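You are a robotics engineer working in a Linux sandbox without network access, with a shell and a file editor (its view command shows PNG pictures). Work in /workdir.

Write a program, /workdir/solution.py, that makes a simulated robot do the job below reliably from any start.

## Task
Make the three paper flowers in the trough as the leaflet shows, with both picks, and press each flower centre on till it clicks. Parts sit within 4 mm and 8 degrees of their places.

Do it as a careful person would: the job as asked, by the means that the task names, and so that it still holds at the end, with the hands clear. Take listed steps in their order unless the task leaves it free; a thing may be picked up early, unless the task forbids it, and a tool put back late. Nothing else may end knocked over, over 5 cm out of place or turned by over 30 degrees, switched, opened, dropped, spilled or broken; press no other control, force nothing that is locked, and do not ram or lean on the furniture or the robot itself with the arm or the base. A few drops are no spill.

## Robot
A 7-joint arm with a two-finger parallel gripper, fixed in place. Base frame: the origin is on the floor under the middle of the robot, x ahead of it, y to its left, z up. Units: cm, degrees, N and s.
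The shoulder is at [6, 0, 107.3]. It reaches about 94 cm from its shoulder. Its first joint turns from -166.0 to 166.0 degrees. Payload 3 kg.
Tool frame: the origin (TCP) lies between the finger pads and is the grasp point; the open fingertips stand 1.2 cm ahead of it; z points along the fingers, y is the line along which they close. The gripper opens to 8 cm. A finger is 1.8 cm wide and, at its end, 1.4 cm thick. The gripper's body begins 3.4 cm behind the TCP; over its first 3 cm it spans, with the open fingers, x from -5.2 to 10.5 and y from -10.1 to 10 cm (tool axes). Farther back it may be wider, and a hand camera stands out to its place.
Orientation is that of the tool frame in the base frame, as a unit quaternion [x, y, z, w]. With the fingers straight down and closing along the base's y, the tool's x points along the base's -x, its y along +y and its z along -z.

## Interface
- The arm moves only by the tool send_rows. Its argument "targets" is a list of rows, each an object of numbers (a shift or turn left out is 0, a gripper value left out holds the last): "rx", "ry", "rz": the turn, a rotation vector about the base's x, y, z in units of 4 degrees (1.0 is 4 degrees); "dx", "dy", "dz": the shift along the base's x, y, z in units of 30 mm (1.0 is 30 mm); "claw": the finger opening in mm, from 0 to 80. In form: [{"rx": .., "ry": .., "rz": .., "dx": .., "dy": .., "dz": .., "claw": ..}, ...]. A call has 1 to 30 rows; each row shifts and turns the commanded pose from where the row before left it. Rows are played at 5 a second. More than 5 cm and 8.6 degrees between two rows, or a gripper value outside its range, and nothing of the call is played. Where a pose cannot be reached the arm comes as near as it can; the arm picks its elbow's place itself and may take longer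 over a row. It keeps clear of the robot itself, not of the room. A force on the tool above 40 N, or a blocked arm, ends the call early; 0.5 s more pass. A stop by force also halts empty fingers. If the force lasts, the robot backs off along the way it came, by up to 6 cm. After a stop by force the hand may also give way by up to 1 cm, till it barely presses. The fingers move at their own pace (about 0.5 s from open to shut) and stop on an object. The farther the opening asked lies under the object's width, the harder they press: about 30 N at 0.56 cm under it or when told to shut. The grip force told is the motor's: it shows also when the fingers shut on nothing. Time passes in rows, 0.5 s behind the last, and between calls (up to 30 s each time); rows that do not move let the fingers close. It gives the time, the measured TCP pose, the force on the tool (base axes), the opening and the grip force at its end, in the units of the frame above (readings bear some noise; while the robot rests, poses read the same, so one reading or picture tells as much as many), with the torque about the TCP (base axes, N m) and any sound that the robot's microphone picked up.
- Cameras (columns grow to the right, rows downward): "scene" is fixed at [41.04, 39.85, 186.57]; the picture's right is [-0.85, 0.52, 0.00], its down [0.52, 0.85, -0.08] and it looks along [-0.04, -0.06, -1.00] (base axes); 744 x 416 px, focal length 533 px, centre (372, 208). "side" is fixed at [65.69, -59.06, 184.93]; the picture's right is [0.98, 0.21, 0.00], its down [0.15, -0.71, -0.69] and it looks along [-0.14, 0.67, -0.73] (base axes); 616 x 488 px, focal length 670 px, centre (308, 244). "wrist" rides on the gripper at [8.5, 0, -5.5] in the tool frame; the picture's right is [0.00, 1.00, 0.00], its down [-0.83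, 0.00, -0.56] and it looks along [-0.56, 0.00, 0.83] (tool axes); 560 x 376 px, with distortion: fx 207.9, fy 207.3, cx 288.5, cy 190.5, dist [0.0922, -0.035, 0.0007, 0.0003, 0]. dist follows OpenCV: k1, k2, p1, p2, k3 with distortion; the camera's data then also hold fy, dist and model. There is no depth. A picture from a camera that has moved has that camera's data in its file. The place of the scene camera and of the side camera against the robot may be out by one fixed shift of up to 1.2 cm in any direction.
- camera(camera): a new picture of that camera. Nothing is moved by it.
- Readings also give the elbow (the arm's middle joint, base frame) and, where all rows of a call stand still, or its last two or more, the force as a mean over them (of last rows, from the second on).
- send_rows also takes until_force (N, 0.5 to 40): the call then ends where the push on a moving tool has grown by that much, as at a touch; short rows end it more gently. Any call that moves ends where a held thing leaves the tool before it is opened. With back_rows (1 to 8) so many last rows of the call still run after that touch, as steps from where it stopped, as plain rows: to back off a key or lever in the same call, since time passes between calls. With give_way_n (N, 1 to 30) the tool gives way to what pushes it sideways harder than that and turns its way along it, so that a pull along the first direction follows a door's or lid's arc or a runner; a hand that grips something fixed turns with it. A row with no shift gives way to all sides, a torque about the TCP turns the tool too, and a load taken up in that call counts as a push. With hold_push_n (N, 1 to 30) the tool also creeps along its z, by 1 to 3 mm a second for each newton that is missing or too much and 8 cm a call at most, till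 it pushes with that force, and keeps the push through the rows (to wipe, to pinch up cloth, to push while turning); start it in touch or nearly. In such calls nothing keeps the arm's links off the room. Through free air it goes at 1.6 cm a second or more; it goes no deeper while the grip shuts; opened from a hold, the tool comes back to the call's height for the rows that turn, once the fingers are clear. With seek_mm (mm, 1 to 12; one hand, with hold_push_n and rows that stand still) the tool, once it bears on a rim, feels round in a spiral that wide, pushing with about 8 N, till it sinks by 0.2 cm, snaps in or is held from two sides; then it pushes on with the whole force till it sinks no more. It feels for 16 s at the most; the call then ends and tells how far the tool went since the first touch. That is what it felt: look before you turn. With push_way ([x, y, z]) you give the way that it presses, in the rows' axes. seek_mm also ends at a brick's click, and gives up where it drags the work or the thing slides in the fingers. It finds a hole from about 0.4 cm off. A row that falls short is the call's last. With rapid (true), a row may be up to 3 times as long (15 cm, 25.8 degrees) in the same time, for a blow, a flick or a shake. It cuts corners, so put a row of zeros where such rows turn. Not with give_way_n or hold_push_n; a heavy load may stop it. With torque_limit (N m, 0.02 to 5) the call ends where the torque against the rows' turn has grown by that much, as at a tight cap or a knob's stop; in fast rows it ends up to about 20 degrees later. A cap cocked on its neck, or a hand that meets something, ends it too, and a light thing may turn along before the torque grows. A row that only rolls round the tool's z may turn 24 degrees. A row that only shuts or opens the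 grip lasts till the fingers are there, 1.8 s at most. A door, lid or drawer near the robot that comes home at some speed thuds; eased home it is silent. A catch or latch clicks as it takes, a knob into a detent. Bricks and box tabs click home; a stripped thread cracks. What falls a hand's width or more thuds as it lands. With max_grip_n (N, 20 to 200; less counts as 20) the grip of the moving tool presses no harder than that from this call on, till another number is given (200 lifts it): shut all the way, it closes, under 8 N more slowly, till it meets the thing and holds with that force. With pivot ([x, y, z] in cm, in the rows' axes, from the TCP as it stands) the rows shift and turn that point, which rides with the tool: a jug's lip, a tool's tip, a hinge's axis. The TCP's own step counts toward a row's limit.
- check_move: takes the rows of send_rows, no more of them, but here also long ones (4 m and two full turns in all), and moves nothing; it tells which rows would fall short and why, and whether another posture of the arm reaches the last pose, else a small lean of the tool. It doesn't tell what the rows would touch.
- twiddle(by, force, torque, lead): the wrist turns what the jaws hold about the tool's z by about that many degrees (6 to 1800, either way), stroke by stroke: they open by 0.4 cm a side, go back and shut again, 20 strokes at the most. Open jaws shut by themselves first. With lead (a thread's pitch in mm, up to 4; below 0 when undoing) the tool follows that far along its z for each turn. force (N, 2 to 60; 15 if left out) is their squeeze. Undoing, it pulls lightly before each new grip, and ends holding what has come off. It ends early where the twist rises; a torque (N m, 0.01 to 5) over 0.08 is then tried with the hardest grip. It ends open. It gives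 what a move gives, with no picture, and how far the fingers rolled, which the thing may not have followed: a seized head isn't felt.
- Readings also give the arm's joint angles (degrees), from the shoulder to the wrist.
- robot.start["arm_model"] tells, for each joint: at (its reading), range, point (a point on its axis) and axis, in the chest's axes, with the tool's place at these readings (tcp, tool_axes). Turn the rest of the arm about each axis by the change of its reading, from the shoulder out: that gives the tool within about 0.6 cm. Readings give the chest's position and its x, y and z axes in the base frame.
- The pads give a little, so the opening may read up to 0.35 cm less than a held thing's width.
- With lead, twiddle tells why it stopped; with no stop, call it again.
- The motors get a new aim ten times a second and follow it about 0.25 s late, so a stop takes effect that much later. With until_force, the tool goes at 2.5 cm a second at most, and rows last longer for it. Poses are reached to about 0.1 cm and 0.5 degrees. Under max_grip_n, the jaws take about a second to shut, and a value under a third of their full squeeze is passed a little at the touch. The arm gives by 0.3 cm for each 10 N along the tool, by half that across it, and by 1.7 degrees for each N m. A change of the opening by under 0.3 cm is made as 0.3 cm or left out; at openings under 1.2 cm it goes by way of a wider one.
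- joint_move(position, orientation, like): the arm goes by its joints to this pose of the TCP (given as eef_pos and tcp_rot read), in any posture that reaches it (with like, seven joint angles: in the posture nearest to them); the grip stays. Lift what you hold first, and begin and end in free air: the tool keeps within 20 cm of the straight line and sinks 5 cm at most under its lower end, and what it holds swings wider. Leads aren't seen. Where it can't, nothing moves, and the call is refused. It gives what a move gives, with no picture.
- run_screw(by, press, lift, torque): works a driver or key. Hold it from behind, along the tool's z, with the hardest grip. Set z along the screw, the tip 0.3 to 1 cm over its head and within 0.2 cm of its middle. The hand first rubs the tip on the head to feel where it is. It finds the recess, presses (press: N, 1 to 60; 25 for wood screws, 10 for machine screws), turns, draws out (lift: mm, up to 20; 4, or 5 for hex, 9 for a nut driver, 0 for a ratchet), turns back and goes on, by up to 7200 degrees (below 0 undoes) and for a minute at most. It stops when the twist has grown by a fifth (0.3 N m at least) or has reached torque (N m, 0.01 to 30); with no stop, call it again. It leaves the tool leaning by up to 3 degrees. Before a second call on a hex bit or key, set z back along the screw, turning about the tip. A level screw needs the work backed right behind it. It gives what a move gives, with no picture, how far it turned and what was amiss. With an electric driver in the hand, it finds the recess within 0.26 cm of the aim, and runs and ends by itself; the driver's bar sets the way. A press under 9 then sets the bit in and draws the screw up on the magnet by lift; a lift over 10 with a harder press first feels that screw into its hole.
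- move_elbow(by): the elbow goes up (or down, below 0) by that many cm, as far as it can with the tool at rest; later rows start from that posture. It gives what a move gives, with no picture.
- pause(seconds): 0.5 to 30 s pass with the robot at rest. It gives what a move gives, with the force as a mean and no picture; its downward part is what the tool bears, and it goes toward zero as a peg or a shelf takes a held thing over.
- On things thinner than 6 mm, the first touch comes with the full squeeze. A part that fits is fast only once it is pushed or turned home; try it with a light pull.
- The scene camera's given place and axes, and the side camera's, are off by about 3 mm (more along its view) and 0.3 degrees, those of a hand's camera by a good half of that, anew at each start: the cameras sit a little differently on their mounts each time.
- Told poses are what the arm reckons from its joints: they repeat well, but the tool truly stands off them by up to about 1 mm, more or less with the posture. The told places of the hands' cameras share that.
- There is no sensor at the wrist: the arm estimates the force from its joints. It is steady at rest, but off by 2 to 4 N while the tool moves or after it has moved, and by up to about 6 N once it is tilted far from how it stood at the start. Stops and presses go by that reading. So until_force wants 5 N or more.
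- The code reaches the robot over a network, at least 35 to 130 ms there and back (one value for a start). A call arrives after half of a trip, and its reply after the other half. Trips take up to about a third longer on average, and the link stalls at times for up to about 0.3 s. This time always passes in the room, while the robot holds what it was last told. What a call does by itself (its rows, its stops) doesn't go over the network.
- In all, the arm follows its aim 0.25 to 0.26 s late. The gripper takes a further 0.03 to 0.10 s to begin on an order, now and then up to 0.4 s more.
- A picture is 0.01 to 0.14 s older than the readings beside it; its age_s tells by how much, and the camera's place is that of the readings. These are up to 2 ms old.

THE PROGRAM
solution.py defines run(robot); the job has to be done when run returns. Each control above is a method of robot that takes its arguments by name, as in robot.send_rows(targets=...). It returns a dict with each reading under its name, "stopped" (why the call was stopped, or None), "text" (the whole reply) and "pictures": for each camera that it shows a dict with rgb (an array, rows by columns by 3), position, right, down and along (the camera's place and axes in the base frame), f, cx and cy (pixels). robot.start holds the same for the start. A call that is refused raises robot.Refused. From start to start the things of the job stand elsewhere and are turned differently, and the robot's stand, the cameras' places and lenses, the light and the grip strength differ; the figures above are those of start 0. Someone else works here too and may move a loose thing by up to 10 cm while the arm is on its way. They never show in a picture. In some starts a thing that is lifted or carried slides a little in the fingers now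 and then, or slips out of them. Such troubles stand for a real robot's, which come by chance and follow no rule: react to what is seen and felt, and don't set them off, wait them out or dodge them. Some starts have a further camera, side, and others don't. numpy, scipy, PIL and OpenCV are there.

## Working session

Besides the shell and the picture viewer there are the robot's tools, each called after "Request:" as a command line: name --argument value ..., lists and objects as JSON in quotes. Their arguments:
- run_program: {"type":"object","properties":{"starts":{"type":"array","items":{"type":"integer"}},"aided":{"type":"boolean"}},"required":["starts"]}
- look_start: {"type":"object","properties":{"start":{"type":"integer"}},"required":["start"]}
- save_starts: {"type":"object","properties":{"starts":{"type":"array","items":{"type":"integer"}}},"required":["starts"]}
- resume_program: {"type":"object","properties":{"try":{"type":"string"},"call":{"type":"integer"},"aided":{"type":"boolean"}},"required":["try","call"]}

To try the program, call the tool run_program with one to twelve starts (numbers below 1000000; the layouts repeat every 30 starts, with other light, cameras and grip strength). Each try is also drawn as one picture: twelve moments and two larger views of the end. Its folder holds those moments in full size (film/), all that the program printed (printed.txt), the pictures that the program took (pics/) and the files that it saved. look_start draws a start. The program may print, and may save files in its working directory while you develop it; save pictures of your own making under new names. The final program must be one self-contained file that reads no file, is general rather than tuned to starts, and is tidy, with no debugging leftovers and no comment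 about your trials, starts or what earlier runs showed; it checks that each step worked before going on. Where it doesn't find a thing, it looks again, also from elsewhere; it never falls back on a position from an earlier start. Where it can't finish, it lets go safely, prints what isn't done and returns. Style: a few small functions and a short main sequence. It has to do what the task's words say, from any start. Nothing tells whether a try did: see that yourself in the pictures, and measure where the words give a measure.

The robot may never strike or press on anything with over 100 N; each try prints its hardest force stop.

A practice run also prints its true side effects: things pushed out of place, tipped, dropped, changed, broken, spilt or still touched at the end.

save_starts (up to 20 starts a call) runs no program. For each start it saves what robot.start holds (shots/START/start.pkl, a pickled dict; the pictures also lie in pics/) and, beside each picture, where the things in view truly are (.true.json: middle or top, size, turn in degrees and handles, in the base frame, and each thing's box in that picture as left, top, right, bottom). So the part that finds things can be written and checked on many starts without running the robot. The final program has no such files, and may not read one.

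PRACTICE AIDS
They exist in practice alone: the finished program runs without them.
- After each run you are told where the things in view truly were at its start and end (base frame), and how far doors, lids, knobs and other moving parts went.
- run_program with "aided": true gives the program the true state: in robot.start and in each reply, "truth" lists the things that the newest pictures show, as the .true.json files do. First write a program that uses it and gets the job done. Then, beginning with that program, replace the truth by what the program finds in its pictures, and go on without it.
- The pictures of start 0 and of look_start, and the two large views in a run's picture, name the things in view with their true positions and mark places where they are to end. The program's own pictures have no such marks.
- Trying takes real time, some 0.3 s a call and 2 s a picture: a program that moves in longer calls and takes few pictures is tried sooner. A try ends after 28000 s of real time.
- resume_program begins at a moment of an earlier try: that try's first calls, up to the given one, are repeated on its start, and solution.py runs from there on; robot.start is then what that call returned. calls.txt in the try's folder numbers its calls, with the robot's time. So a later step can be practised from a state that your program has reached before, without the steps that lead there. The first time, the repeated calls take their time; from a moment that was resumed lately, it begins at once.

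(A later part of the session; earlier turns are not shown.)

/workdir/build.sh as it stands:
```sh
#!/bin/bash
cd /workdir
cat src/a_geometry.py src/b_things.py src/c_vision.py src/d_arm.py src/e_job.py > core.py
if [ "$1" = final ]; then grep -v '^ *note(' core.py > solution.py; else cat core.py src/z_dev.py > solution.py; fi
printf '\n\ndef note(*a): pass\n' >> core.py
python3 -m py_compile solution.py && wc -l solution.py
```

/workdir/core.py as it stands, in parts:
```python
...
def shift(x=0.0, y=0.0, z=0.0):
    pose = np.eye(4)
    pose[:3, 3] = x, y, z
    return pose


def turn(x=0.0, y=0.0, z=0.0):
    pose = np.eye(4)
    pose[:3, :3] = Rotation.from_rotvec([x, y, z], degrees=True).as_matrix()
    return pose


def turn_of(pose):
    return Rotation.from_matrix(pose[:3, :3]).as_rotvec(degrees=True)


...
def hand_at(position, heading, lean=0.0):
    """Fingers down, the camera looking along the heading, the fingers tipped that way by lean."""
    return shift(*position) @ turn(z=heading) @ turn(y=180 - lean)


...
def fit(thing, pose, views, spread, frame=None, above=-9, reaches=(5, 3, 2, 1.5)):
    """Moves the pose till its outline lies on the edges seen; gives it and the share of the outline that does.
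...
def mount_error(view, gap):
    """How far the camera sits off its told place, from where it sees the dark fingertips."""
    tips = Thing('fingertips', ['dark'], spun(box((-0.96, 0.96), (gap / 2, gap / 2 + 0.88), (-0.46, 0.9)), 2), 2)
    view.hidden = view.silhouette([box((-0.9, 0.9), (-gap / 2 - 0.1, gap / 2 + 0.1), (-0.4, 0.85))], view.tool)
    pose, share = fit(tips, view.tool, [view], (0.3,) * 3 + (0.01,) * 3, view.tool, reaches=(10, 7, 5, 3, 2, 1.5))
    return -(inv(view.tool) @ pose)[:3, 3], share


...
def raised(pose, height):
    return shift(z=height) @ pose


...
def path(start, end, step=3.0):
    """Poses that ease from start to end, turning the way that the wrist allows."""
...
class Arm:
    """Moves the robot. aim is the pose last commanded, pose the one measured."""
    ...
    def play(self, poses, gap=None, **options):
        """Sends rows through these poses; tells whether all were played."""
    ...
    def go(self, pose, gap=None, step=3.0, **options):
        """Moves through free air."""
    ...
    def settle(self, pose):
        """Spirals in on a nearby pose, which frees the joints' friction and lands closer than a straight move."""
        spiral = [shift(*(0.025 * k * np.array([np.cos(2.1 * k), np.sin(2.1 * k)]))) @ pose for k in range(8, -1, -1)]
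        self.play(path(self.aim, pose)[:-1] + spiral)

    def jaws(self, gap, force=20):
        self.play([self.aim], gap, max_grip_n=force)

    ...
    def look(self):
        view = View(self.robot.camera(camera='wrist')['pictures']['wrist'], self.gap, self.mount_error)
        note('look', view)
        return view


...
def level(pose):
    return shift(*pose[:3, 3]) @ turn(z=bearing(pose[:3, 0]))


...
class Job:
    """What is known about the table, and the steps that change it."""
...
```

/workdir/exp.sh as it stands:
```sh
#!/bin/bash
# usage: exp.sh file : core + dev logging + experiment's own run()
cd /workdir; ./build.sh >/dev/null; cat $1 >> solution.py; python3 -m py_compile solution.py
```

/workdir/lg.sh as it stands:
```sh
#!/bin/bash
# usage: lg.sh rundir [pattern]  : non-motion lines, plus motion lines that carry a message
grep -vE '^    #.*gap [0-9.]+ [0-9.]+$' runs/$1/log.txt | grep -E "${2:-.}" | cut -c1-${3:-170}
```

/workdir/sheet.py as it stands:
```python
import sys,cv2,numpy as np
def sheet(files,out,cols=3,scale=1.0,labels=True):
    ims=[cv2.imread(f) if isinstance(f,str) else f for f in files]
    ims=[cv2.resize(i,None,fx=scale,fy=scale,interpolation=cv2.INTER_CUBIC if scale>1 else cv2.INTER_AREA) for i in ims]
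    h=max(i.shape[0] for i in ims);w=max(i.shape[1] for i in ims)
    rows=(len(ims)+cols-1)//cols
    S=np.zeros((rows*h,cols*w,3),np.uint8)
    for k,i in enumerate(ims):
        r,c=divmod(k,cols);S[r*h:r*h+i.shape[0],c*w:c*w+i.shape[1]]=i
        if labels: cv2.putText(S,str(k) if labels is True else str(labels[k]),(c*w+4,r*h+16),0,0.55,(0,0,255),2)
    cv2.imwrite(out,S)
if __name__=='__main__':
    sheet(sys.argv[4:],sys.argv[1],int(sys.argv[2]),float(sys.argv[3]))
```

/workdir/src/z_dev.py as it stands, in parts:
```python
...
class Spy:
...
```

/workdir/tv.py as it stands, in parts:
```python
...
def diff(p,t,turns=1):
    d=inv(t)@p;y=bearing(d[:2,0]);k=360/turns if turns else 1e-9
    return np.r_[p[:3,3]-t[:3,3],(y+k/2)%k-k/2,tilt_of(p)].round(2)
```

Request:
resume_program --try "runs/016_start0" --call 230 --aided true

```text
start 0: the program ran to its end; ended at 377 s after 47 calls; force stops 0; side effects: none; picture: runs/020_start0/film.png
truly, at the start (base frame, cm): flower trough middle [50.8, 32.3, 77.4], turned -110.0 degrees; short stem middle [77.1, 15.6, 79.9], turned -45.0 degrees; leaf pair middle [26.1, 41.4, 76.7], turned -56.0 degrees; large petal ring middle [32.8, 59.7, 76.9], turned -46.0 degrees; small petal ring middle [32.2, 47.3, 76.8], turned -46.0 degrees; long stem middle [81.7, 11.0, 81.4], turned -45.0 degrees; leaf pair middle [20.2, 47.5, 76.7], turned -41.0 degrees; large petal ring middle [26.9, 65.8, 76.9], turned -46.0 degrees; small petal ring middle [26.3, 53.4, 76.8], turned -46.0 degrees; medium stem middle [72.6, 20.2, 80.6], turned -45.0 degrees; leaf pair middle [14.3, 53.7, 76.7], turned -26.0 degrees; large petal ring middle [38.8, 53.5, 76.9], turned -46.0 degrees; small petal ring middle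 [20.5, 59.5, 76.8], turned -46.0 degrees; heart pick middle [73.3, 6.8, 78.3], turned -45.0 degrees; butterfly pick middle [68.0, 12.1, 78.3], turned -45.0 degrees; flower centre middle [59.8, 3.0, 76.3], turned 115.0 degrees
truly, at the end (base frame, cm): flower trough middle [50.8, 32.3, 77.4], turned -110.0 degrees; short stem middle [53.9, 39.1, 81.5], turned 12.0 degrees; leaf pair middle [53.9, 39.1, 81.5], turned -91.0 degrees; large petal ring middle [32.9, 59.7, 76.9], turned -45.0 degrees; small petal ring middle [32.3, 47.4, 76.8], turned -46.0 degrees; long stem middle [51.4, 32.1, 83.0], turned -21.0 degrees; leaf pair middle [51.4, 32.1, 81.5], turned -84.0 degrees; large petal ring middle [27.0, 65.8, 76.9], turned -46.0 degrees; small petal ring middle [26.4, 53.5, 76.8], turned -46.0 degrees; medium stem middle [48.8, 25.0, 82.2], turned -35.0 degrees; leaf pair middle [48.8, 25.0, 81.5], turned -86.0 degrees; large petal ring middle [38.8, 53.6, 76.9], turned -46.0 degrees; small petal ring middle [20.6, 59.5, 76.8], turned -46.0 degrees; heart pick middle [50.2, 36.5, 79.9], turned 71.0 degrees; butterfly pick middle [47.7, 29.4, 79.9], turned 70.0 degrees; flower centre middle [59.6, 3.1, 76.3], turned 115.0 degrees
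{'name': 'large petal ring', 'centre': [32.9, 59.7, 76.9], 'size': [5.6, 5.2, 1.1], 'yaw': -46.0, 'tilt': 0, 'foot_top_z': [76.3, 77.4]}
  z 78.60 78.55 [-1.3, 1.1, 0.2] 1.68 False
  z 78.50 78.49 [-1.5, 1.0, 1.2] 1.68 False
  z 78.40 78.48 [-1.5, 0.8, 3.2] 1.68 False
  z 78.30 78.47 [-1.8, -0.1, 5.2] 1.71 False
closed 78.37 0.38 0.0 None False
lift 0.38 0.0 None
{'name': 'large petal ring', 'centre': [32.9, 59.7, 76.9], 'size': [5.6, 5.2, 1.1], 'yaw': -46.0, 'tilt': 0, 'foot_top_z': [76.3, 77.4]}
{'name': 'large petal ring', 'centre': [27.0, 65.8, 76.9], 'size': [5.6, 5.4, 1.1], 'yaw': -46.0, 'tilt': 0, 'foot_top_z': [76.3, 77.4]}
  z 78.60 78.57 [-1.5, 0.3, 1.1] 1.57 False
  z 78.50 78.46 [-1.3, -0.5, 1.6] 1.57 False
  z 78.40 78.41 [-1.3, -0.5, 2.4] 1.57 False
  z 78.30 78.41 [-1.5, -1.0, 3.7] 1.57 False
  z 78.20 78.39 [-1.8, -1.9, 5.6] 1.57 False
closed 78.34 0.41 0.6 None False
lift 0.41 0.0 None
{'name': 'large petal ring', 'centre': [27.0, 65.8, 76.9], 'size': [5.6, 5.4, 1.1], 'yaw': -46.0, 'tilt': 0, 'foot_top_z': [76.3, 77.4]}
{'name': 'large petal ring', 'centre': [38.8, 53.5, 76.9], 'size': [5.4, 5.5, 1.1], 'yaw': -46.0, 'tilt': 0, 'foot_top_z': [76.3, 77.4]}
  z 78.60 78.54 [-1.6, 1.5, 1.2] 1.59 False
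  z 78.50 78.51 [-1.5, 1.9, 1.9] 1.59 False
  z 78.40 78.50 [-1.4, 1.7, 3.3] 1.59 False
  z 78.30 78.49 [-2.0, 0.8, 5.4] 1.62 False
closed 78.33 0.41 0.0 None False
lift 0.41 0.0 None
{'name': 'large petal ring', 'centre': [38.9, 53.6, 76.9], 'size': [5.4, 5.5, 1.1], 'yaw': -44.0, 'tilt': 0, 'foot_top_z': [76.3, 77.4]}
```

```bash
cd /workdir && cat > tmp/e_rim.py <<'E'

def run(robot):
    robot = Spy(robot); arm = Arm(robot)
    arm.go(raised(arm.aim, 6))
    for name, xy, n, h0, off, claws in (('yellow', (27, 65.8), 10, 116, 0, (56, 55, 54.5, 54)), ('pink', (32.9, 59.7), 6, 104, 0, (56, 55.5, 55, 54.5)), ('blue', (38.8, 53.5), 5, 116, 0.125, (54, 53.5, 53, 52.5))):
        def true():
            t = [t for t in robot.camera(camera='wrist')['truth'] if 'large' in t['name']]
            return min(t, key=lambda t: norm(np.array(t['centre'][:2]) - xy))
        arm.go(hand_at([*xy, 83], h0), 6.5)
        for side, height in (0, 1.3), (0.45, 1.3), (0, 1.0):
            out = []
            for claw in claws:
                t = true(); yaw = (t['yaw'] - (h0 - 90) + 180 / n) % (360 / n) - 180 / n + h0 - 90
                low = shift(*t['centre'][:2], 76.3) @ turn(z=yaw) @ shift(off, side) @ hand_at((0, 0, height), 90)
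                arm.go(low, step=1); arm.settle(low)
                arm.jaws(claw / 10 + 0.32); arm.jaws(claw / 10); r = arm.reply; s = f"{claw}:{arm.gap}/{r['gripper_force']}" + 'L' * bool(r['stopped']) + 'CRACK' * ('crack' in r['text'])
                for _ in range(3):
                    ok = arm.play(path(arm.aim, raised(low, 0.7), 0.3) + [raised(low, 0.7)] * 20); s += 'CRACK' * ('crack' in arm.reply['text'])
                    if ok: break
                    s += 'l'
                t = true(); s += f" {arm.gap}/{arm.reply['gripper_force']} up{t['centre'][2] - 76.9:.1f} t{t['tilt']} y{t['yaw']:.0f}"
                out.append(s)
                arm.play(path(arm.aim, raised(low, 0.05), 0.3)); arm.jaws(6.4)
            print(name, side, height, ' | '.join(out))
        arm.go(raised(arm.aim, 6))
E
./exp.sh tmp/e_rim.py
```

```text
(no output)
```

Request:
resume_program --try "runs/016_start0" --call 230 --aided true

```text
start 0: the program ran to its end; ended at 789 s after 332 calls; force stops 0; side effects: none; picture: runs/021_start0/film.png
truly, at the start (base frame, cm): flower trough middle [50.8, 32.3, 77.4], turned -110.0 degrees; short stem middle [77.1, 15.6, 79.9], turned -45.0 degrees; leaf pair middle [26.1, 41.4, 76.7], turned -56.0 degrees; large petal ring middle [32.8, 59.7, 76.9], turned -46.0 degrees; small petal ring middle [32.2, 47.3, 76.8], turned -46.0 degrees; long stem middle [81.7, 11.0, 81.4], turned -45.0 degrees; leaf pair middle [20.2, 47.5, 76.7], turned -41.0 degrees; large petal ring middle [26.9, 65.8, 76.9], turned -46.0 degrees; small petal ring middle [26.3, 53.4, 76.8], turned -46.0 degrees; medium stem middle [72.6, 20.2, 80.6], turned -45.0 degrees; leaf pair middle [14.3, 53.7, 76.7], turned -26.0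 degrees; large petal ring middle [38.8, 53.5, 76.9], turned -46.0 degrees; small petal ring middle [20.5, 59.5, 76.8], turned -46.0 degrees; heart pick middle [73.3, 6.8, 78.3], turned -45.0 degrees; butterfly pick middle [68.0, 12.1, 78.3], turned -45.0 degrees; flower centre middle [59.8, 3.0, 76.3], turned 115.0 degrees
truly, at the end (base frame, cm): flower trough middle [50.8, 32.3, 77.4], turned -110.0 degrees; short stem middle [53.9, 39.1, 81.5], turned 12.0 degrees; leaf pair middle [53.9, 39.1, 81.5], turned -91.0 degrees; large petal ring middle [34.5, 60.3, 76.9], turned -46.0 degrees; small petal ring middle [34.0, 47.9, 76.8], turned -46.0 degrees; long stem middle [51.4, 32.1, 83.0], turned -21.0 degrees; leaf pair middle [51.4, 32.1, 81.5], turned -84.0 degrees; large petal ring middle [28.6, 66.4, 76.9], turned -49.0 degrees; small petal ring middle [28.1, 54.0, 76.8], turned -46.0 degrees; medium stem middle [48.8, 25.0, 82.2], turned -35.0 degrees; leaf pair middle [48.8, 25.0, 81.5], turned -86.0 degrees; large petal ring middle [40.6, 54.1, 76.9], turned -50.0 degrees; small petal ring middle [22.2, 60.1, 76.8], turned -46.0 degrees; heart pick middle [50.2, 36.5, 79.9], turned 71.0 degrees; butterfly pick middle [47.7, 29.4, 79.9], turned 70.0 degrees; flower centre middle [59.6, 3.1, 76.3], turned 115.0 degrees
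yellow 0 1.3 56:5.6/0.2 5.6/0.2 up0.6 t0 y-46 | 55:5.51/0.1 5.51/0.3 up0.7 t0 y-46 | 54.5:5.45/0.6 5.45/0.3 up0.6 t0 y-46 | 54:4.9/13.7 5.37/0.1 up0.0 t0 y-46
yellow 0.45 1.3 56:5.57/0.0 5.57/0.0 up0.0 t0 y-46 | 55:5.45/0.1 5.48/0.5 up0.0 t1 y-48 | 54.5:5.48/0.1 5.48/0.0 up0.0 t0 y-47 | 54:5.39/0.2 5.37/0.1 up0.0 t2 y-48
yellow 0 1.0 56:5.57/0.0 5.57/0.1 up0.0 t0 y-48 | 55:5.48/0.4 5.48/0.0 up0.0 t2 y-48 | 54.5:5.48/0.1 5.48/0.0 up0.0 t0 y-49 | 54:5.39/0.5 5.37/0.2 up0.0 t2 y-49
pink 0 1.3 56:5.6/0.8 5.6/0.5 up0.6 t0 y-47 | 55.5:5.51/0.5 5.51/0.1 up0.7 t0 y-45 | 55:5.31/1.1 5.63/0.1 up0.0 t0 y-45 | 54.5:5.45/0.2L 5.45/0.2 up0.7 t7 y-45
pink 0.45 1.3 56:5.63/0.1 5.63/0.1 up0.0 t0 y-45 | 55.5:5.54/0.1 5.54/0.6 up0.6 t1 y-45 | 55:5.48/0.4 5.48/0.3 up0.6 t0 y-46 | 54.5:5.34/1.6 5.31/1.3 up0.6 t0 y-46
pink 0 1.0 56:5.63/0.0 5.63/0.1 up0.0 t0 y-46 | 55.5:5.54/0.5 5.54/0.2 up0.6 t0 y-47 | 55:5.31/1.5 5.63/0.0 up0.0 t0 y-47 | 54.5:5.45/0.7 5.45/0.8 up0.6 t0 y-47
blue 0 1.3 54:5.39/0.9 5.39/0.9 up0.6 t1 y-47 | 53.5:5.39/0.2 5.39/1.0 up0.3 t3 y-47 | 53:5.31/1.1 5.31/0.9 up0.6 t0 y-47 | 52.5:5.25/0.8l 5.22/0.2 up0.7 t0 y-47
blue 0.45 1.3 54:5.45/0.1 5.45/0.0 up0.0 t0 y-48 | 53.5:5.34/0.3 5.34/0.9 up0.6 t0 y-48 | 53:5.28/0.2 5.28/1.1 up0.7 t0 y-48 | 52.5:4.81/15.8 5.25/0.4 up0.0 t1 y-49
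blue 0 1.0 54:5.45/0.0 5.45/0.0 up0.0 t0 y-50 | 53.5:5.34/0.8 5.34/0.2 up0.0 t2 y-50 | 53:5.25/0.1 5.28/0.2 up0.3 t2 y-50 | 52.5:5.28/0.8 5.28/0.5 up0.4 t2 y-50
```

```bash
cd /workdir && cat > tmp/e_rim.py <<'E'

def run(robot):
    robot = Spy(robot); job = Job(robot); arm = job.arm
    arm.go(raised(arm.aim, 12), 8)
    for _ in range(2):
        e, sh = mount_error(arm.look(), arm.gap); arm.mount_error += e
    for name, xy, h0, width in (('yellow', (27, 65.8), 116, 5.6), ('pink', (32.9, 59.7), 104, 5.6), ('blue', (38.8, 53.5), 116, 5.42)):
        part = [p for p in job.parts if p.name == name + ' ring'][0]
        def true(): return min([t for t in STATE['truth'] if 'large' in t['name']], key=lambda t: norm(np.array(t['centre'][:2]) - xy))
        arm.go(hand_at([*xy, 83], h0), 6.4); arm.look()
        pose = shift(*true()['centre'][:2], 76.3) @ turn(z=h0 - 90)
        grasp = shift(part.grip[0, 3]) @ hand_at((0, 0, 1.3), 90)
        for method, sq in ('direct', .13), ('slide', .2), ('two', .13):
            out = []
            for rep in range(6):
                arm.go(raised(pose @ grasp, 4), 6.4)
                pose, share = fit(part, pose, [arm.look()], (0.4, 0.4, 0.03, 1, 1, 5), reaches=(8, 5, 3, 2, 1.5)); pose = level(pose)
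                low = pose @ grasp; txt = ''
                if method == 'slide':
                    arm.go(raised(low, 1.4), width - sq); arm.settle(arm.aim); arm.play(path(arm.aim, low, 0.3), arm.gap + 0.03)
                else:
                    arm.go(low, step=1); arm.settle(low)
                    if method == 'two': arm.jaws(width - sq + 0.32)
                    arm.jaws(width - sq)
                r = arm.reply; s = f"e{(inv(low) @ arm.pose)[1, 3]:.2f} {arm.gap}/{r['gripper_force']}" + 'L' * bool(r['stopped']) + 'CRACK' * ('crack' in r['text'])
                keep = max(arm.gap, width - 0.3) if method != 'slide' else None
                for _ in range(3):
                    ok = arm.play(path(arm.aim, raised(low, 0.7), 0.3) + [raised(low, 0.7)] * 15, keep); s += 'CRACK' * ('crack' in arm.reply['text'])
                    if ok: break
                    s += 'l'
                s += f" {arm.gap}/{arm.reply['gripper_force']}"; arm.look(); t = true(); s += f" up{t['centre'][2] - 76.9:.1f} t{t['tilt']}"
                out.append(s)
                arm.play(path(arm.aim, raised(low, 0.05), 0.3)); arm.jaws(6.4)
            print(name, method, ' | '.join(out), true()['centre'])
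        arm.go(raised(arm.aim, 6))
E
./exp.sh tmp/e_rim.py
```

```text
(no output)
```

Request:
resume_program --try "runs/016_start0" --call 230 --aided true

```text
start 0: the program ran to its end; ended at 1022 s after 518 calls; force stops 0; side effects: none; picture: runs/022_start0/film.png
truly, at the start (base frame, cm): flower trough middle [50.8, 32.3, 77.4], turned -110.0 degrees; short stem middle [77.1, 15.6, 79.9], turned -45.0 degrees; leaf pair middle [26.1, 41.4, 76.7], turned -56.0 degrees; large petal ring middle [32.8, 59.7, 76.9], turned -46.0 degrees; small petal ring middle [32.2, 47.3, 76.8], turned -46.0 degrees; long stem middle [81.7, 11.0, 81.4], turned -45.0 degrees; leaf pair middle [20.2, 47.5, 76.7], turned -41.0 degrees; large petal ring middle [26.9, 65.8, 76.9], turned -46.0 degrees; small petal ring middle [26.3, 53.4, 76.8], turned -46.0 degrees; medium stem middle [72.6, 20.2, 80.6], turned -45.0 degrees; leaf pair middle [14.3, 53.7, 76.7], turned -26.0 degrees; large petal ring middle [38.8, 53.5, 76.9], turned -46.0 degrees; small petal ring middle [20.5, 59.5, 76.8], turned -46.0 degrees; heart pick middle [73.3, 6.8, 78.3], turned -45.0 degrees; butterfly pick middle [68.0, 12.1, 78.3], turned -45.0 degrees; flower centre middle [59.8, 3.0, 76.3], turned 115.0 degrees
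truly, at the end (base frame, cm): flower trough middle [50.8, 32.3, 77.4], turned -110.0 degrees; short stem middle [53.9, 39.1, 81.5], turned 12.0 degrees; leaf pair middle [53.9, 39.1, 81.5], turned -91.0 degrees; large petal ring middle [36.8, 57.5, 76.1], turned -110.0 degrees; small petal ring middle [35.1, 48.4, 76.8], turned -47.0 degrees; long stem middle [51.4, 32.1, 83.0], turned -21.0 degrees; leaf pair middle [51.4, 32.1, 81.5], turned -84.0 degrees; large petal ring middle [30.0, 66.9, 76.9], turned -51.0 degrees; small petal ring middle [29.3, 54.5, 76.8], turned -47.0 degrees; medium stem middle [48.8, 25.0, 82.2], turned -35.0 degrees; leaf pair middle [48.8, 25.0, 81.5], turned -86.0 degrees; large petal ring middle [41.8, 54.5, 76.9], turned -48.0 degrees; small petal ring middle [23.5, 60.7, 76.8], turned -47.0 degrees; heart pick middle [50.2, 36.5, 79.9], turned 71.0 degrees; butterfly pick middle [47.7, 29.4, 79.9], turned 70.0 degrees; flower centre middle [59.6, 3.1, 76.3], turned 115.0 degrees
yellow direct e0.01 5.39/3.6 5.31/1.8 up0.6 t0 | e-0.05 5.39/2.2 5.31/1.1 up0.6 t0 | e-0.05 5.31/1.3 5.31/1.2 up0.6 t0 | e-0.01 5.31/1.4 5.31/1.3 up0.6 t0 | e-0.09 5.39/3.4 5.31/1.2 up0.6 t0 | e-0.10 5.39/3.8 5.31/0.9 up0.7 t0 [27.4, 66.0, 76.9]
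yellow slide e-0.10 5.42/0.0 5.42/0.1 up0.0 t11 | e-0.11 5.42/0.1 5.42/0.0 up0.0 t11 | e-0.12 5.42/0.0 5.42/0.1 up0.0 t10 | e-0.13 5.42/0.0 5.42/0.0 up0.0 t10 | e-0.14 5.45/0.1 5.45/0.0 up0.0 t10 | e-0.18 5.45/0.1 5.45/0.1 up0.0 t10 [27.2, 65.9, 77.0]
yellow two e-0.17 5.48/0.2 5.48/1.2 up0.6 t0 | e-0.16 5.34/2.0 5.31/1.5 up0.7 t0 | e-0.16 5.45/0.7 5.45/0.6 up0.6 t0 | e-0.18 5.48/0.5 5.48/0.8 up0.6 t0 | e-0.17 5.31/1.3 5.31/1.4 up0.6 t0 | e-0.19 5.31/1.3 5.31/1.2 up0.6 t0 [28.5, 66.2, 76.9]
pink direct e-0.13 5.39/3.1 5.31/1.2 up0.6 t0 | e-0.14 5.45/0.9l 5.45/1.0 up0.7 t2 | e0.01 5.48/0.0 5.48/0.0 up-0.7 t21 | e0.03 5.48/0.0 5.48/0.0 up-0.7 t22 | e-0.00 5.48/0.1 5.48/0.0 up-0.7 t22 | e-0.02 5.51/0.0 5.51/0.0 up-0.7 t11 [34.5, 57.5, 76.2]
pink slide e-0.02 5.42/0.1 5.42/0.0 up-0.8 t9 | e0.00 5.42/0.0 5.42/0.1 up-0.8 t5 | e-0.03 5.42/0.0 5.42/0.1 up-0.8 t1 | e-0.05 5.42/0.1 5.42/0.1 up-0.8 t0 | e-0.03 5.42/0.0 5.42/0.0 up-0.8 t0 | e-0.06 5.42/0.0 5.42/0.0 up-0.8 t0 [35.1, 56.9, 76.1]
pink two e-0.02 5.42/0.1 5.42/0.0 up-0.8 t0 | e-0.05 5.42/0.0 5.42/0.1 up-0.8 t0 | e-0.02 5.42/0.0 5.42/0.1 up-0.8 t0 | e-0.06 5.42/0.1 5.42/0.0 up-0.8 t0 | e-0.10 5.42/0.1 5.42/0.1 up-0.8 t0 | e-0.07 5.42/0.1 5.42/0.1 up-0.8 t0 [35.6, 56.7, 76.1]
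blue direct e-0.12 5.28/0.9 5.28/0.6 up0.6 t1 | e-0.17 5.16/2.6 5.13/1.5 up0.6 t0 | e-0.20 5.13/1.5 5.13/1.6 up0.6 t0 | e-0.15 5.28/1.6l 5.28/0.7 up0.7 t3 | e-0.01 5.16/2.2 5.13/1.3 up0.6 t0 | e0.00 5.25/0.2L 5.25/0.9 up0.7 t0 [40.9, 53.9, 76.9]
blue slide e-0.16 5.25/0.1 5.25/0.0 up0.0 t1 | e-0.09 5.25/0.0 5.25/0.1 up0.0 t0 | e-0.06 5.25/0.0 5.25/0.0 up0.0 t10 | e-0.03 5.19/0.1 5.19/0.1 up0.0 t9 | e-0.03 5.19/0.0 5.19/0.1 up0.0 t9 | e-0.05 5.22/0.0 5.22/0.1 up0.0 t8 [41.1, 54.1, 76.9]
blue two e-0.09 5.25/0.6 5.25/0.6 up0.7 t0 | e-0.07 5.16/2.3 5.13/1.5 up0.6 t0 | e-0.06 5.31/0.8 5.31/0.9 up0.6 t0 | e-0.08 5.16/2.8 5.13/1.5 up0.6 t0 | e-0.12 5.31/1.0 5.31/0.9 up0.6 t0 | e-0.11 5.25/1.1L 5.22/1.2 up0.6 t4 [41.8, 54.5, 76.9]
```

```bash
cd /workdir && grep -E '^    #' runs/022_start0/log.txt | sed -n 1,60p | cut -c1-130; echo; grep -E '^    #' runs/016_start0/log.txt | awk 'NR%9==0' | cut -c1-110
```

```text
    #1 t327 n5 [32.8  59.46 94.07] h103 e[ 0.02 -0.02  0.04] F[-0.2, 0.4, -2.2] gap 7.97 0.0
    #4 t329 n5 [27.05 65.81 83.02] h116 e[0.05 0.01 0.02] F[0.1, 0.5, 0.4] gap 6.41 0.0
    #6 t330 n1 [27.03 65.82 81.64] h116 e[0.03 0.02 0.04] F[-2.7, 0.9, 1.3] gap 6.41 0.1
    #8 t332 n5 [26.98 65.79 77.53] h116 e[ 0.03 -0.03 -0.07] F[-0.6, 0.8, 1.3] gap 6.41 0.1
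    #9 t334 n9 [26.93 65.84 77.62] h116 e[-0.02  0.02  0.02] F[-0.9, -0.7, 0.9] gap 6.41 0.1
    #10 t335 n1 [26.93 65.84 77.63] h116 e[-0.02  0.02  0.03] F[-0.9, -0.6, 1.0] gap 5.39 3.6
    #11 t339 n18 [26.95 65.85 78.27] h116 e[ 0.    0.03 -0.03] F[-2.0, -0.2, -0.3] gap 5.31 1.8
    #13 t340 n3 [26.96 65.83 77.61] h116 e[ 0.01  0.01 -0.04] F[-1.3, -0.4, 1.7] gap 5.31 1.3
    #14 t341 n1 [26.96 65.83 77.61] h116 e[ 0.01  0.01 -0.04] F[-1.3, -0.4, 1.5] gap 6.41 0.1
    #15 t342 n2 [26.94 65.79 81.54] h116 e[-0.01 -0.03 -0.06] F[-0.8, 0.7, -1.1] gap 6.41 0.0
    #17 t344 n5 [27.06 65.77 77.57] h116 e[ 0.04  0.   -0.02] F[-1.5, 0.9, 0.0] gap 6.41 0.0
    #18 t346 n9 [27.05 65.83 77.57] h116 e[ 0.03  0.06 -0.02] F[-0.9, 0.7, -0.4] gap 6.41 0.1
    #19 t347 n1 [27.04 65.83 77.58] h116 e[ 0.02  0.06 -0.01] F[-0.9, 0.6, 0.2] gap 5.39 2.2
    #20 t351 n18 [27.04 65.82 78.27] h116 e[ 0.02  0.05 -0.02] F[-2.1, -1.0, -0.1] gap 5.31 1.1
    #22 t352 n3 [27.02 65.8  77.58] h116 e[ 0.    0.03 -0.06] F[-1.8, 0.7, 1.7] gap 5.31 1.3
    #23 t353 n1 [27.02 65.8  77.58] h116 e[ 0.    0.03 -0.06] F[-1.7, 0.8, 1.9] gap 6.41 0.0
    #24 t354 n2 [26.99 65.74 81.53] h116 e[-0.03 -0.03 -0.06] F[-1.1, 0.5, 0.1] gap 6.41 0.0
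    #26 t356 n5 [27.05 65.86 77.57] h116 e[-0.01  0.02 -0.01] F[-2.6, 0.8, 1.5] gap 6.41 0.2
    #27 t358 n9 [27.08 65.91 77.56] h116 e[ 0.02  0.07 -0.02] F[-1.8, 2.2, -0.8] gap 6.41 0.1
    #28 t360 n1 [27.08 65.91 77.57] h116 e[ 0.02  0.07 -0.01] F[-1.7, 2.4, -0.3] gap 5.31 1.3
    #29 t364 n18 [27.08 65.92 78.25] h116 e[ 0.02  0.08 -0.03] F[-0.7, 1.4, -0.6] gap 5.31 1.2
    #31 t365 n3 [27.09 65.89 77.6 ] h116 e[ 0.03  0.05 -0.03] F[-2.3, 0.8, 0.8] gap 5.31 1.2
    #32 t366 n1 [27.09 65.89 77.6 ] h116 e[ 0.03  0.05 -0.03] F[-2.3, 0.8, 0.8] gap 6.41 0.0
    #33 t367 n2 [27.12 65.93 81.63] h116 e[0.06 0.09 0.05] F[-0.9, 0.0, -1.5] gap 6.41 0.1
    #35 t369 n5 [27.11 66.01 77.57] h116 e[-0.02  0.11 -0.01] F[-1.9, 0.9, 2.5] gap 6.41 0.1
    #36 t371 n9 [27.11 65.98 77.55] h116 e[-0.02  0.08 -0.03] F[-1.1, 0.5, -0.1] gap 6.41 0.0
    #37 t372 n1 [27.1  65.99 77.57] h116 e[-0.03  0.09 -0.01] F[-1.2, 0.6, 0.6] gap 5.31 1.4
    #38 t376 n18 [27.15 66.01 78.22] h116 e[ 0.02  0.11 -0.06] F[0.4, 1.9, 0.3] gap 5.31 1.3
    #40 t378 n3 [27.14 65.96 77.6 ] h116 e[ 0.01  0.06 -0.03] F[-0.3, 1.3, -0.4] gap 5.31 0.9
    #41 t378 n1 [27.15 65.96 77.6 ] h116 e[ 0.02  0.06 -0.03] F[0.5, 1.2, -0.4] gap 6.41 0.1
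    #42 t379 n2 [27.19 65.97 81.54] h116 e[ 0.06  0.07 -0.04] F[-0.1, 0.8, -0.2] gap 6.41 0.1
    #44 t381 n5 [27.25 66.01 77.54] h116 e[ 0.02  0.13 -0.03] F[-0.4, 1.4, 1.8] gap 6.41 0.0
    #45 t383 n9 [27.24 66.01 77.59] h116 e[0.01 0.13 0.02] F[-0.9, 1.4, 1.9] gap 6.41 0.1
    #46 t384 n1 [27.26 66.02 77.59] h116 e[0.03 0.14 0.02] F[-1.0, 1.5, 2.2] gap 5.39 3.4
    #47 t388 n18 [27.25 66.   78.21] h116 e[ 0.02  0.12 -0.06] F[-1.4, 2.1, -0.1] gap 5.31 1.2
    #49 t390 n3 [27.26 66.02 77.59] h116 e[ 0.03  0.14 -0.03] F[-0.4, 1.3, 2.0] gap 5.31 1.2
    #50 t391 n1 [27.26 66.02 77.59] h116 e[ 0.03  0.14 -0.03] F[-0.4, 1.2, 2.0] gap 6.41 0.0
    #51 t392 n2 [27.24 66.   81.56] h116 e[ 0.01  0.12 -0.01] F[-1.4, 0.6, -0.7] gap 6.41 0.0
    #53 t393 n5 [27.38 66.11 77.54] h116 e[ 0.08  0.15 -0.03] F[-2.2, 1.6, 1.0] gap 6.41 0.1
    #54 t396 n9 [27.32 66.11 77.51] h116 e[ 0.02  0.15 -0.06] F[-1.2, 1.2, -1.5] gap 6.41 0.0
    #55 t396 n1 [27.36 66.07 77.52] h116 e[ 0.06  0.11 -0.05] F[-0.8, 1.1, -0.8] gap 5.39 3.8
    #56 t400 n18 [27.36 66.08 78.29] h116 e[0.06 0.12 0.02] F[-0.9, 1.2, -0.2] gap 5.31 0.9
    #58 t402 n3 [27.36 66.09 77.65] h116 e[0.06 0.13 0.03] F[0.3, 1.3, 2.0] gap 5.31 1.4
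    #59 t403 n1 [27.36 66.09 77.65] h116 e[0.06 0.13 0.03] F[0.5, 1.4, 2.0] gap 6.41 0.0
    #60 t404 n2 [27.36 66.03 81.49] h116 e[ 0.06  0.07 -0.08] F[-0.7, 1.1, -0.1] gap 6.41 0.0
    #62 t405 n1 [27.49 66.09 79.02] h116 e[0.06 0.14 0.06] F[-1.4, 1.1, -0.1] gap 5.42 0.1
    #63 t407 n9 [27.44 66.09 78.92] h116 e[ 0.01  0.14 -0.04] F[-1.4, -0.6, 0.8] gap 5.42 0.0
    #64 t409 n5 [27.45 66.12 77.54] h116 e[ 0.02  0.17 -0.02] F[-0.2, -0.3, 0.6] gap 5.42 0.0
    #65 t413 n18 [27.44 66.13 78.2 ] h116 e[ 0.01  0.18 -0.06] F[-0.4, -1.0, -0.7] gap 5.42 0.1
    #67 t414 n3 [27.48 66.12 77.54] h116 e[ 0.05  0.17 -0.07] F[-0.9, 0.4, 0.9] gap 5.42 0.1
    #68 t415 n1 [27.48 66.12 77.54] h116 e[ 0.05  0.17 -0.07] F[-0.9, 0.4, 1.0] gap 6.41 0.0
    #69 t416 n2 [27.42 66.13 81.53] h116 e[-0.01  0.18 -0.03] F[-2.1, 0.1, 0.8] gap 6.41 0.1
    #71 t417 n1 [27.44 66.2  78.97] h117 e[0.04 0.15 0.01] F[-1.3, 0.9, 1.9] gap 5.42 0.1
    #72 t420 n9 [27.46 66.26 78.92] h117 e[ 0.06  0.21 -0.04] F[-1.1, -0.3, 2.2] gap 5.42 0.0
    #73 t421 n5 [27.45 66.21 77.57] h117 e[0.05 0.16 0.01] F[-1.5, 0.7, 0.8] gap 5.42 0.1
    #74 t425 n18 [27.43 66.22 78.18] h117 e[ 0.03  0.17 -0.08] F[-1.8, 1.4, 0.2] gap 5.42 0.0
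    #76 t427 n3 [27.42 66.21 77.58] h117 e[ 0.02  0.16 -0.03] F[-0.9, 2.3, 2.2] gap 5.42 0.0
    #77 t428 n1 [27.42 66.21 77.58] h117 e[ 0.02  0.16 -0.03] F[-1.0, 2.3, 2.3] gap 6.41 0.0
    #78 t429 n2 [27.42 66.19 81.57] h117 e[0.02 0.14 0.01] F[-1.9, 0.6, 0.0] gap 6.41 0.2
    #80 t430 n1 [27.45 66.21 78.92] h117 e[ 0.06  0.16 -0.04] F[-1.8, -0.2, 0.6] gap 5.42 0.0

    #15 t19 n1 [73.26  6.69 80.98] h45 e[-0.01 -0.01 -0.  ] F[-1.6, 0.9, 0.7] gap 2.49 18.2
    #26 t37 n1 [50.21 36.5  82.59] h161 e[-0.07  0.06  0.01] F[0.2, 0.4, 1.5] gap 3.39 0.1
    #38 t56 n9 [67.85 12.04 80.99] h46 e[-0.08  0.    0.01] F[-1.7, -0.4, 1.0] gap 3.77 0.1
    #50 t75 n9 [47.76 29.43 86.14] h161 e[-0.05  0.09  0.03] F[-1.4, 0.3, 0.6] gap 2.67 17.6
    #63 t96 n1 [81.68 10.95 88.92] h45 e[-0.1   0.1   0.05] F[-1.3, -0.5, 0.3] gap 2.93 0.1
    #74 t110 n3 [51.35 32.22 99.92] h70 e[-0.06  0.15  0.01] F[-0.5, 0.5, -0.1] gap 0.61 19.0
    #86 t127 n11 [ 66.5    7.21 100.96] h7 e[-0.09  0.18 -0.04] F[-2.1, 1.7, -0.5] gap 8.0 0.1
    #97 t144 n11 [43.05 27.3  98.33] h70 e[-0.15  0.21 -0.05] F[0.5, -1.0, 0.0] gap 0.61 18.4
    #111 t161 n1 [48.87 25.05 84.96] h70 e[-0.08  0.35 -0.06] F[-0.6, 2.3, 2.1] gap 1.51 0.0
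    #123 t176 n9 [77.05 16.04 81.86] h45 e[-0.08  0.37 -0.02] F[0.0, 0.6, -1.4] gap 1.42 0.0
    #134 t192 n9 [53.93 39.19 87.07] h101 e[-0.11  0.4  -0.  ] F[-1.2, -0.4, 0.2] gap 0.61 18.3
    #147 t210 n1 [26.02 41.72 79.63] h124 e[-0.12  0.35  0.03] F[-0.2, 0.9, 0.1] gap 2.2 0.1
    #157 t223 n2 [53.89 39.97 88.28] h90 e[-0.06  0.44  0.05] F[-1.1, 0.4, -0.2] gap 1.36 18.4
    #171 t242 n4 [53.96 39.54 88.66] h90 e[-0.13  0.58  0.06] F[-0.9, 1.8, -1.3] gap 2.15 0.0
    #183 t260 n9 [20.27 47.55 77.61] h139 e[-0.06  0.01  0.01] F[-0.7, 1.6, 0.8] gap 2.2 0.0
    #194 t274 n9 [51.44 32.1  91.16] h91 e[-0.03  0.04 -0.01] F[-1.5, 0.7, 0.5] gap 1.33 19.3
    #206 t292 n4 [14.4  53.61 81.64] h154 e[-0.05  0.03  0.04] F[-0.9, 0.2, 1.1] gap 3.6 0.0
    #217 t306 n1 [48.87 25.02 89.74] h91 e[-0.05 -0.03  0.02] F[1.8, 1.8, 0.1] gap 1.33 19.3
    #229 t324 n7 [32.8  59.5  91.71] h104 e[-0.1  -0.06  0.01] F[-0.6, 0.2, 0.8] gap 6.38 0.2
    #239 t337 n9 [48.03 37.97 92.28] h100 e[-0.1  -0.09  0.02] F[-0.9, 1.9, 0.1] gap 5.51 0.2
    #252 t352 n4 [53.98 38.95 88.48] h100 e[-0.09 -0.    0.02] F[-1.4, 1.7, -1.0] gap 6.41 0.0
    #264 t369 n1 [26.93 65.81 78.08] h116 e[-0.03  0.01  0.08] F[-1.2, 1.4, -0.2] gap 5.8 0.0
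```

```bash
cd /workdir && sed -n 238,240p runs/022_start0/calls.txt | cut -c1-900; ls runs/022_start0 | grep -v jpg; python3 - <<'E'
import numpy as np
sp=np.array([0.025*k*np.array([np.cos(2.1*k),np.sin(2.1*k)]) for k in range(8,-1,-1)])
st=np.diff(np.vstack([[0,0],sp]),axis=0)/3
for q in (0.001,0.005,0.01,0.02):
    print(q,(np.round(st/q)*q).sum(0)*3)
E
```

```text
238 331.6 s send_rows
239 334.0 s send_rows
240 334.9 s send_rows
calls.txt
film
film.png
log.txt
pics
printed.txt
solution.py
0.001 [-1.04083409e-17  3.00000000e-03]
0.005 [-1.56125113e-17 -1.50000000e-02]
0.01 [-3.00000000e-02  2.08166817e-17]
0.02 [-6.00000000e-02  1.04083409e-17]
```

```bash
cd /workdir && cat > tmp/e_drift.py <<'E'

def run(robot):
    robot = Spy(robot); arm = Arm(robot)
    arm.go(raised(arm.aim, 12), 8); home = arm.aim
    def e(name):
        arm.play([home] * 2); print(name, (arm.pose - home)[:3, 3], turn_of(arm.pose @ inv(home)))
    e('start')
    for _ in range(12): arm.settle(home)
    e('settle x12')
    for _ in range(12): arm.go(raised(home, 4)); arm.go(home, step=1)
    e('updown x12')
    for k in range(12): arm.jaws(6 + k % 2)
    e('jaws x12')
    for k in range(12): arm.look()
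    e('look x12')
    for _ in range(6): arm.go(shift(7, -11, 3) @ home @ turn(z=30)); arm.go(home)
    e('across x6')
    for _ in range(6): arm.go(raised(home, 4)); arm.go(home, step=1, until_force=12)
    e('until x6')
    for d in 0.004, 0.012, 0.02, 0.04:
        arm.play([shift(d * k) @ home for k in range(1, 31)]); arm.go(home)
        e(f'tiny {d}')
    print(arm.reply['text'])
E
./exp.sh tmp/e_drift.py
```

```text
(no output)
```

Request:
resume_program --try "runs/016_start0" --call 230

```text
start 0: the program ran to its end; ended at 482 s after 104 calls; force stops 0; side effects: none; picture: runs/023_start0/film.png
truly, at the start (base frame, cm): flower trough middle [50.8, 32.3, 77.4], turned -110.0 degrees; short stem middle [77.1, 15.6, 79.9], turned -45.0 degrees; leaf pair middle [26.1, 41.4, 76.7], turned -56.0 degrees; large petal ring middle [32.8, 59.7, 76.9], turned -46.0 degrees; small petal ring middle [32.2, 47.3, 76.8], turned -46.0 degrees; long stem middle [81.7, 11.0, 81.4], turned -45.0 degrees; leaf pair middle [20.2, 47.5, 76.7], turned -41.0 degrees; large petal ring middle [26.9, 65.8, 76.9], turned -46.0 degrees; small petal ring middle [26.3, 53.4, 76.8], turned -46.0 degrees; medium stem middle [72.6, 20.2, 80.6], turned -45.0 degrees; leaf pair middle [14.3, 53.7, 76.7], turned -26.0 degrees; large petal ring middle [38.8, 53.5, 76.9], turned -46.0 degrees; small petal ring middle [20.5, 59.5, 76.8], turned -46.0 degrees; heart pick middle [73.3, 6.8, 78.3], turned -45.0 degrees; butterfly pick middle [68.0, 12.1, 78.3], turned -45.0 degrees; flower centre middle [59.8, 3.0, 76.3], turned 115.0 degrees
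truly, at the end (base frame, cm): flower trough middle [50.8, 32.3, 77.4], turned -110.0 degrees; short stem middle [53.9, 39.1, 81.5], turned 12.0 degrees; leaf pair middle [53.9, 39.1, 81.5], turned -91.0 degrees; large petal ring middle [32.9, 59.7, 76.9], turned -46.0 degrees; small petal ring middle [32.3, 47.4, 76.8], turned -46.0 degrees; long stem middle [51.4, 32.1, 83.0], turned -21.0 degrees; leaf pair middle [51.4, 32.1, 81.5], turned -84.0 degrees; large petal ring middle [27.0, 65.8, 76.9], turned -46.0 degrees; small petal ring middle [26.4, 53.5, 76.8], turned -46.0 degrees; medium stem middle [48.8, 25.0, 82.2], turned -35.0 degrees; leaf pair middle [48.8, 25.0, 81.5], turned -86.0 degrees; large petal ring middle [38.8, 53.5, 76.9], turned -46.0 degrees; small petal ring middle [20.5, 59.5, 76.8], turned -46.0 degrees; heart pick middle [50.2, 36.5, 79.9], turned 71.0 degrees; butterfly pick middle [47.7, 29.4, 79.9], turned 70.0 degrees; flower centre middle [59.6, 3.1, 76.3], turned 115.0 degrees
start [ 0.    0.   -0.01] [-0.35 -0.45 -0.  ]
settle x12 [0.04 0.25 0.  ] [-0.35 -0.45 -0.  ]
updown x12 [ 0.02  0.28 -0.01] [-0.35 -0.45 -0.  ]
jaws x12 [ 0.02  0.28 -0.01] [-0.35 -0.45 -0.  ]
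look x12 [ 0.01  0.28 -0.01] [-0.35 -0.45 -0.  ]
across x6 [ 0.03  0.22 -0.01] [-0.37 -0.29  0.16]
until x6 [0.01 0.28 0.03] [-0.37 -0.29  0.16]
tiny 0.004 [-0.14  0.23  0.04] [-0.37 -0.29  0.16]
tiny 0.012 [-0.16  0.26  0.05] [-0.37 -0.29  0.16]
tiny 0.02 [-0.09  0.27  0.01] [-0.37 -0.29  0.16]
tiny 0.04 [-0.16  0.27 -0.03] [-0.37 -0.29  0.16]
clock: 481.9
eef_pos: [32.62, 59.75, 94.0]
tcp_rot: [0.786, -0.618, 0.002, -0.001]
contact_force: [-1.4, 1.9, 1.5]
mean force: [-1.47, 1.98, 1.4]
torque: [-0.26, -0.14, 0.12]
finger_gap: 7.05
gripper_force: 0.2
joint angles: [68.3, 26.2, -2.5, 102.1, 1.1, 51.7, -38.2]
elbow: [14.18, 19.7, 131.99]
joints allow a turn about the tool's z of: [190.0, -180.0]
chest position: [0.02, 0.0, 107.28]
chest axes: [[1.0, 0.0, 0.0], [0.0, 1.0, 0.0], [0.0, 0.0, 1.0]]
```

```bash
cd /workdir && python3 - <<'E'
import numpy as np
sp=np.array([0.025*k*np.array([np.cos(2.1*k),np.sin(2.1*k)]) for k in range(8,-1,-1)])
st=np.diff(np.vstack([[0,0],sp]),axis=0)
for q in (0.003,0.005,0.01,0.015,0.02,0.03):
    print(q,(np.round(st/q)*q).sum(0).round(4),(np.trunc(st/q)*q).sum(0).round(4))
E
```

```text
0.003 [0.    0.003] [-0.     0.003]
0.005 [ 0.005 -0.005] [-0.     0.015]
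0.01 [0.   0.02] [-0.    0.01]
0.015 [ 0.    -0.015] [-0.015  0.045]
0.02 [-0.  0.] [-0.    0.02]
0.03 [-0.03 -0.  ] [0.   0.09]
```

```bash
cd /workdir && ./lg.sh 016_start1 . 200 | head -8; ls runs/016_start1 | head; ls runs/016_start1/pics | head -12; python3 sheet.py tmp/s.png 2 0.6 runs/016_start1/d002_table.jpg runs/016_start1/d003_trough.jpg
```

```text
table [48.97 38.59 74.99] yaw -129.4 tilt 0.0 [63.43 55.81 75.  ] yaw -51.4 tilt 59.3 [70.13 19.37 75.  ] yaw 138.1 tilt 0.0 [24.43 63.48 75.  ] yaw 140.9 tilt 0.0 [-0.1  -0.04 -0.1 ]
 p3 trough 0.16 [49.72 39.5  75.01] yaw 50.9 tilt 0.0 | err [0.82 0.9  0.03] yaw 179.9 true tilt 0
 p4 racks 0.89 [70.1  19.37 74.97] yaw 138.9 tilt 0.0 
 p4 found red pick 0.61 [71.23 18.38 75.47] yaw 138.9 tilt 0.0 | err [ 0.13 -0.32  0.03] yaw -0.1 true tilt 0
 p4 found teal pick 0.70 [65.67 23.5  75.47] yaw 138.9 tilt 0.0 | err [ 0.17 -0.1   0.07] yaw -0.1 true tilt 0
 p4 found dark green stem 0.35 [79.4  23.2  75.47] yaw 138.9 tilt 0.0 | err [ 0.1  -0.2  -0.03] yaw 0.0 true tilt 0
 p4 found light brown stem 0.56 [69.89 32.06 75.47] yaw 138.9 tilt 0.0 | err [0.29 0.06 0.02] yaw 0.0 true tilt 0
 p4 found light green stem 0.46 [74.84 27.78 75.47] yaw 138.9 tilt 0.0 | err [ 0.34  0.08 -0.03] yaw 0.0 true tilt 0
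calls.txt
d002_table.jpg
d003_trough.jpg
d005_close_red_pick.jpg
d006_held.jpg
d006_place.jpg
d007_held.jpg
d007_place.jpg
d008_held.jpg
d008_place.jpg
000_scene.json
000_scene.png
000_side.json
000_side.png
000_wrist.json
000_wrist.png
003_wrist.json
003_wrist.png
004_wrist.json
004_wrist.png
007_wrist.json
007_wrist.png
```

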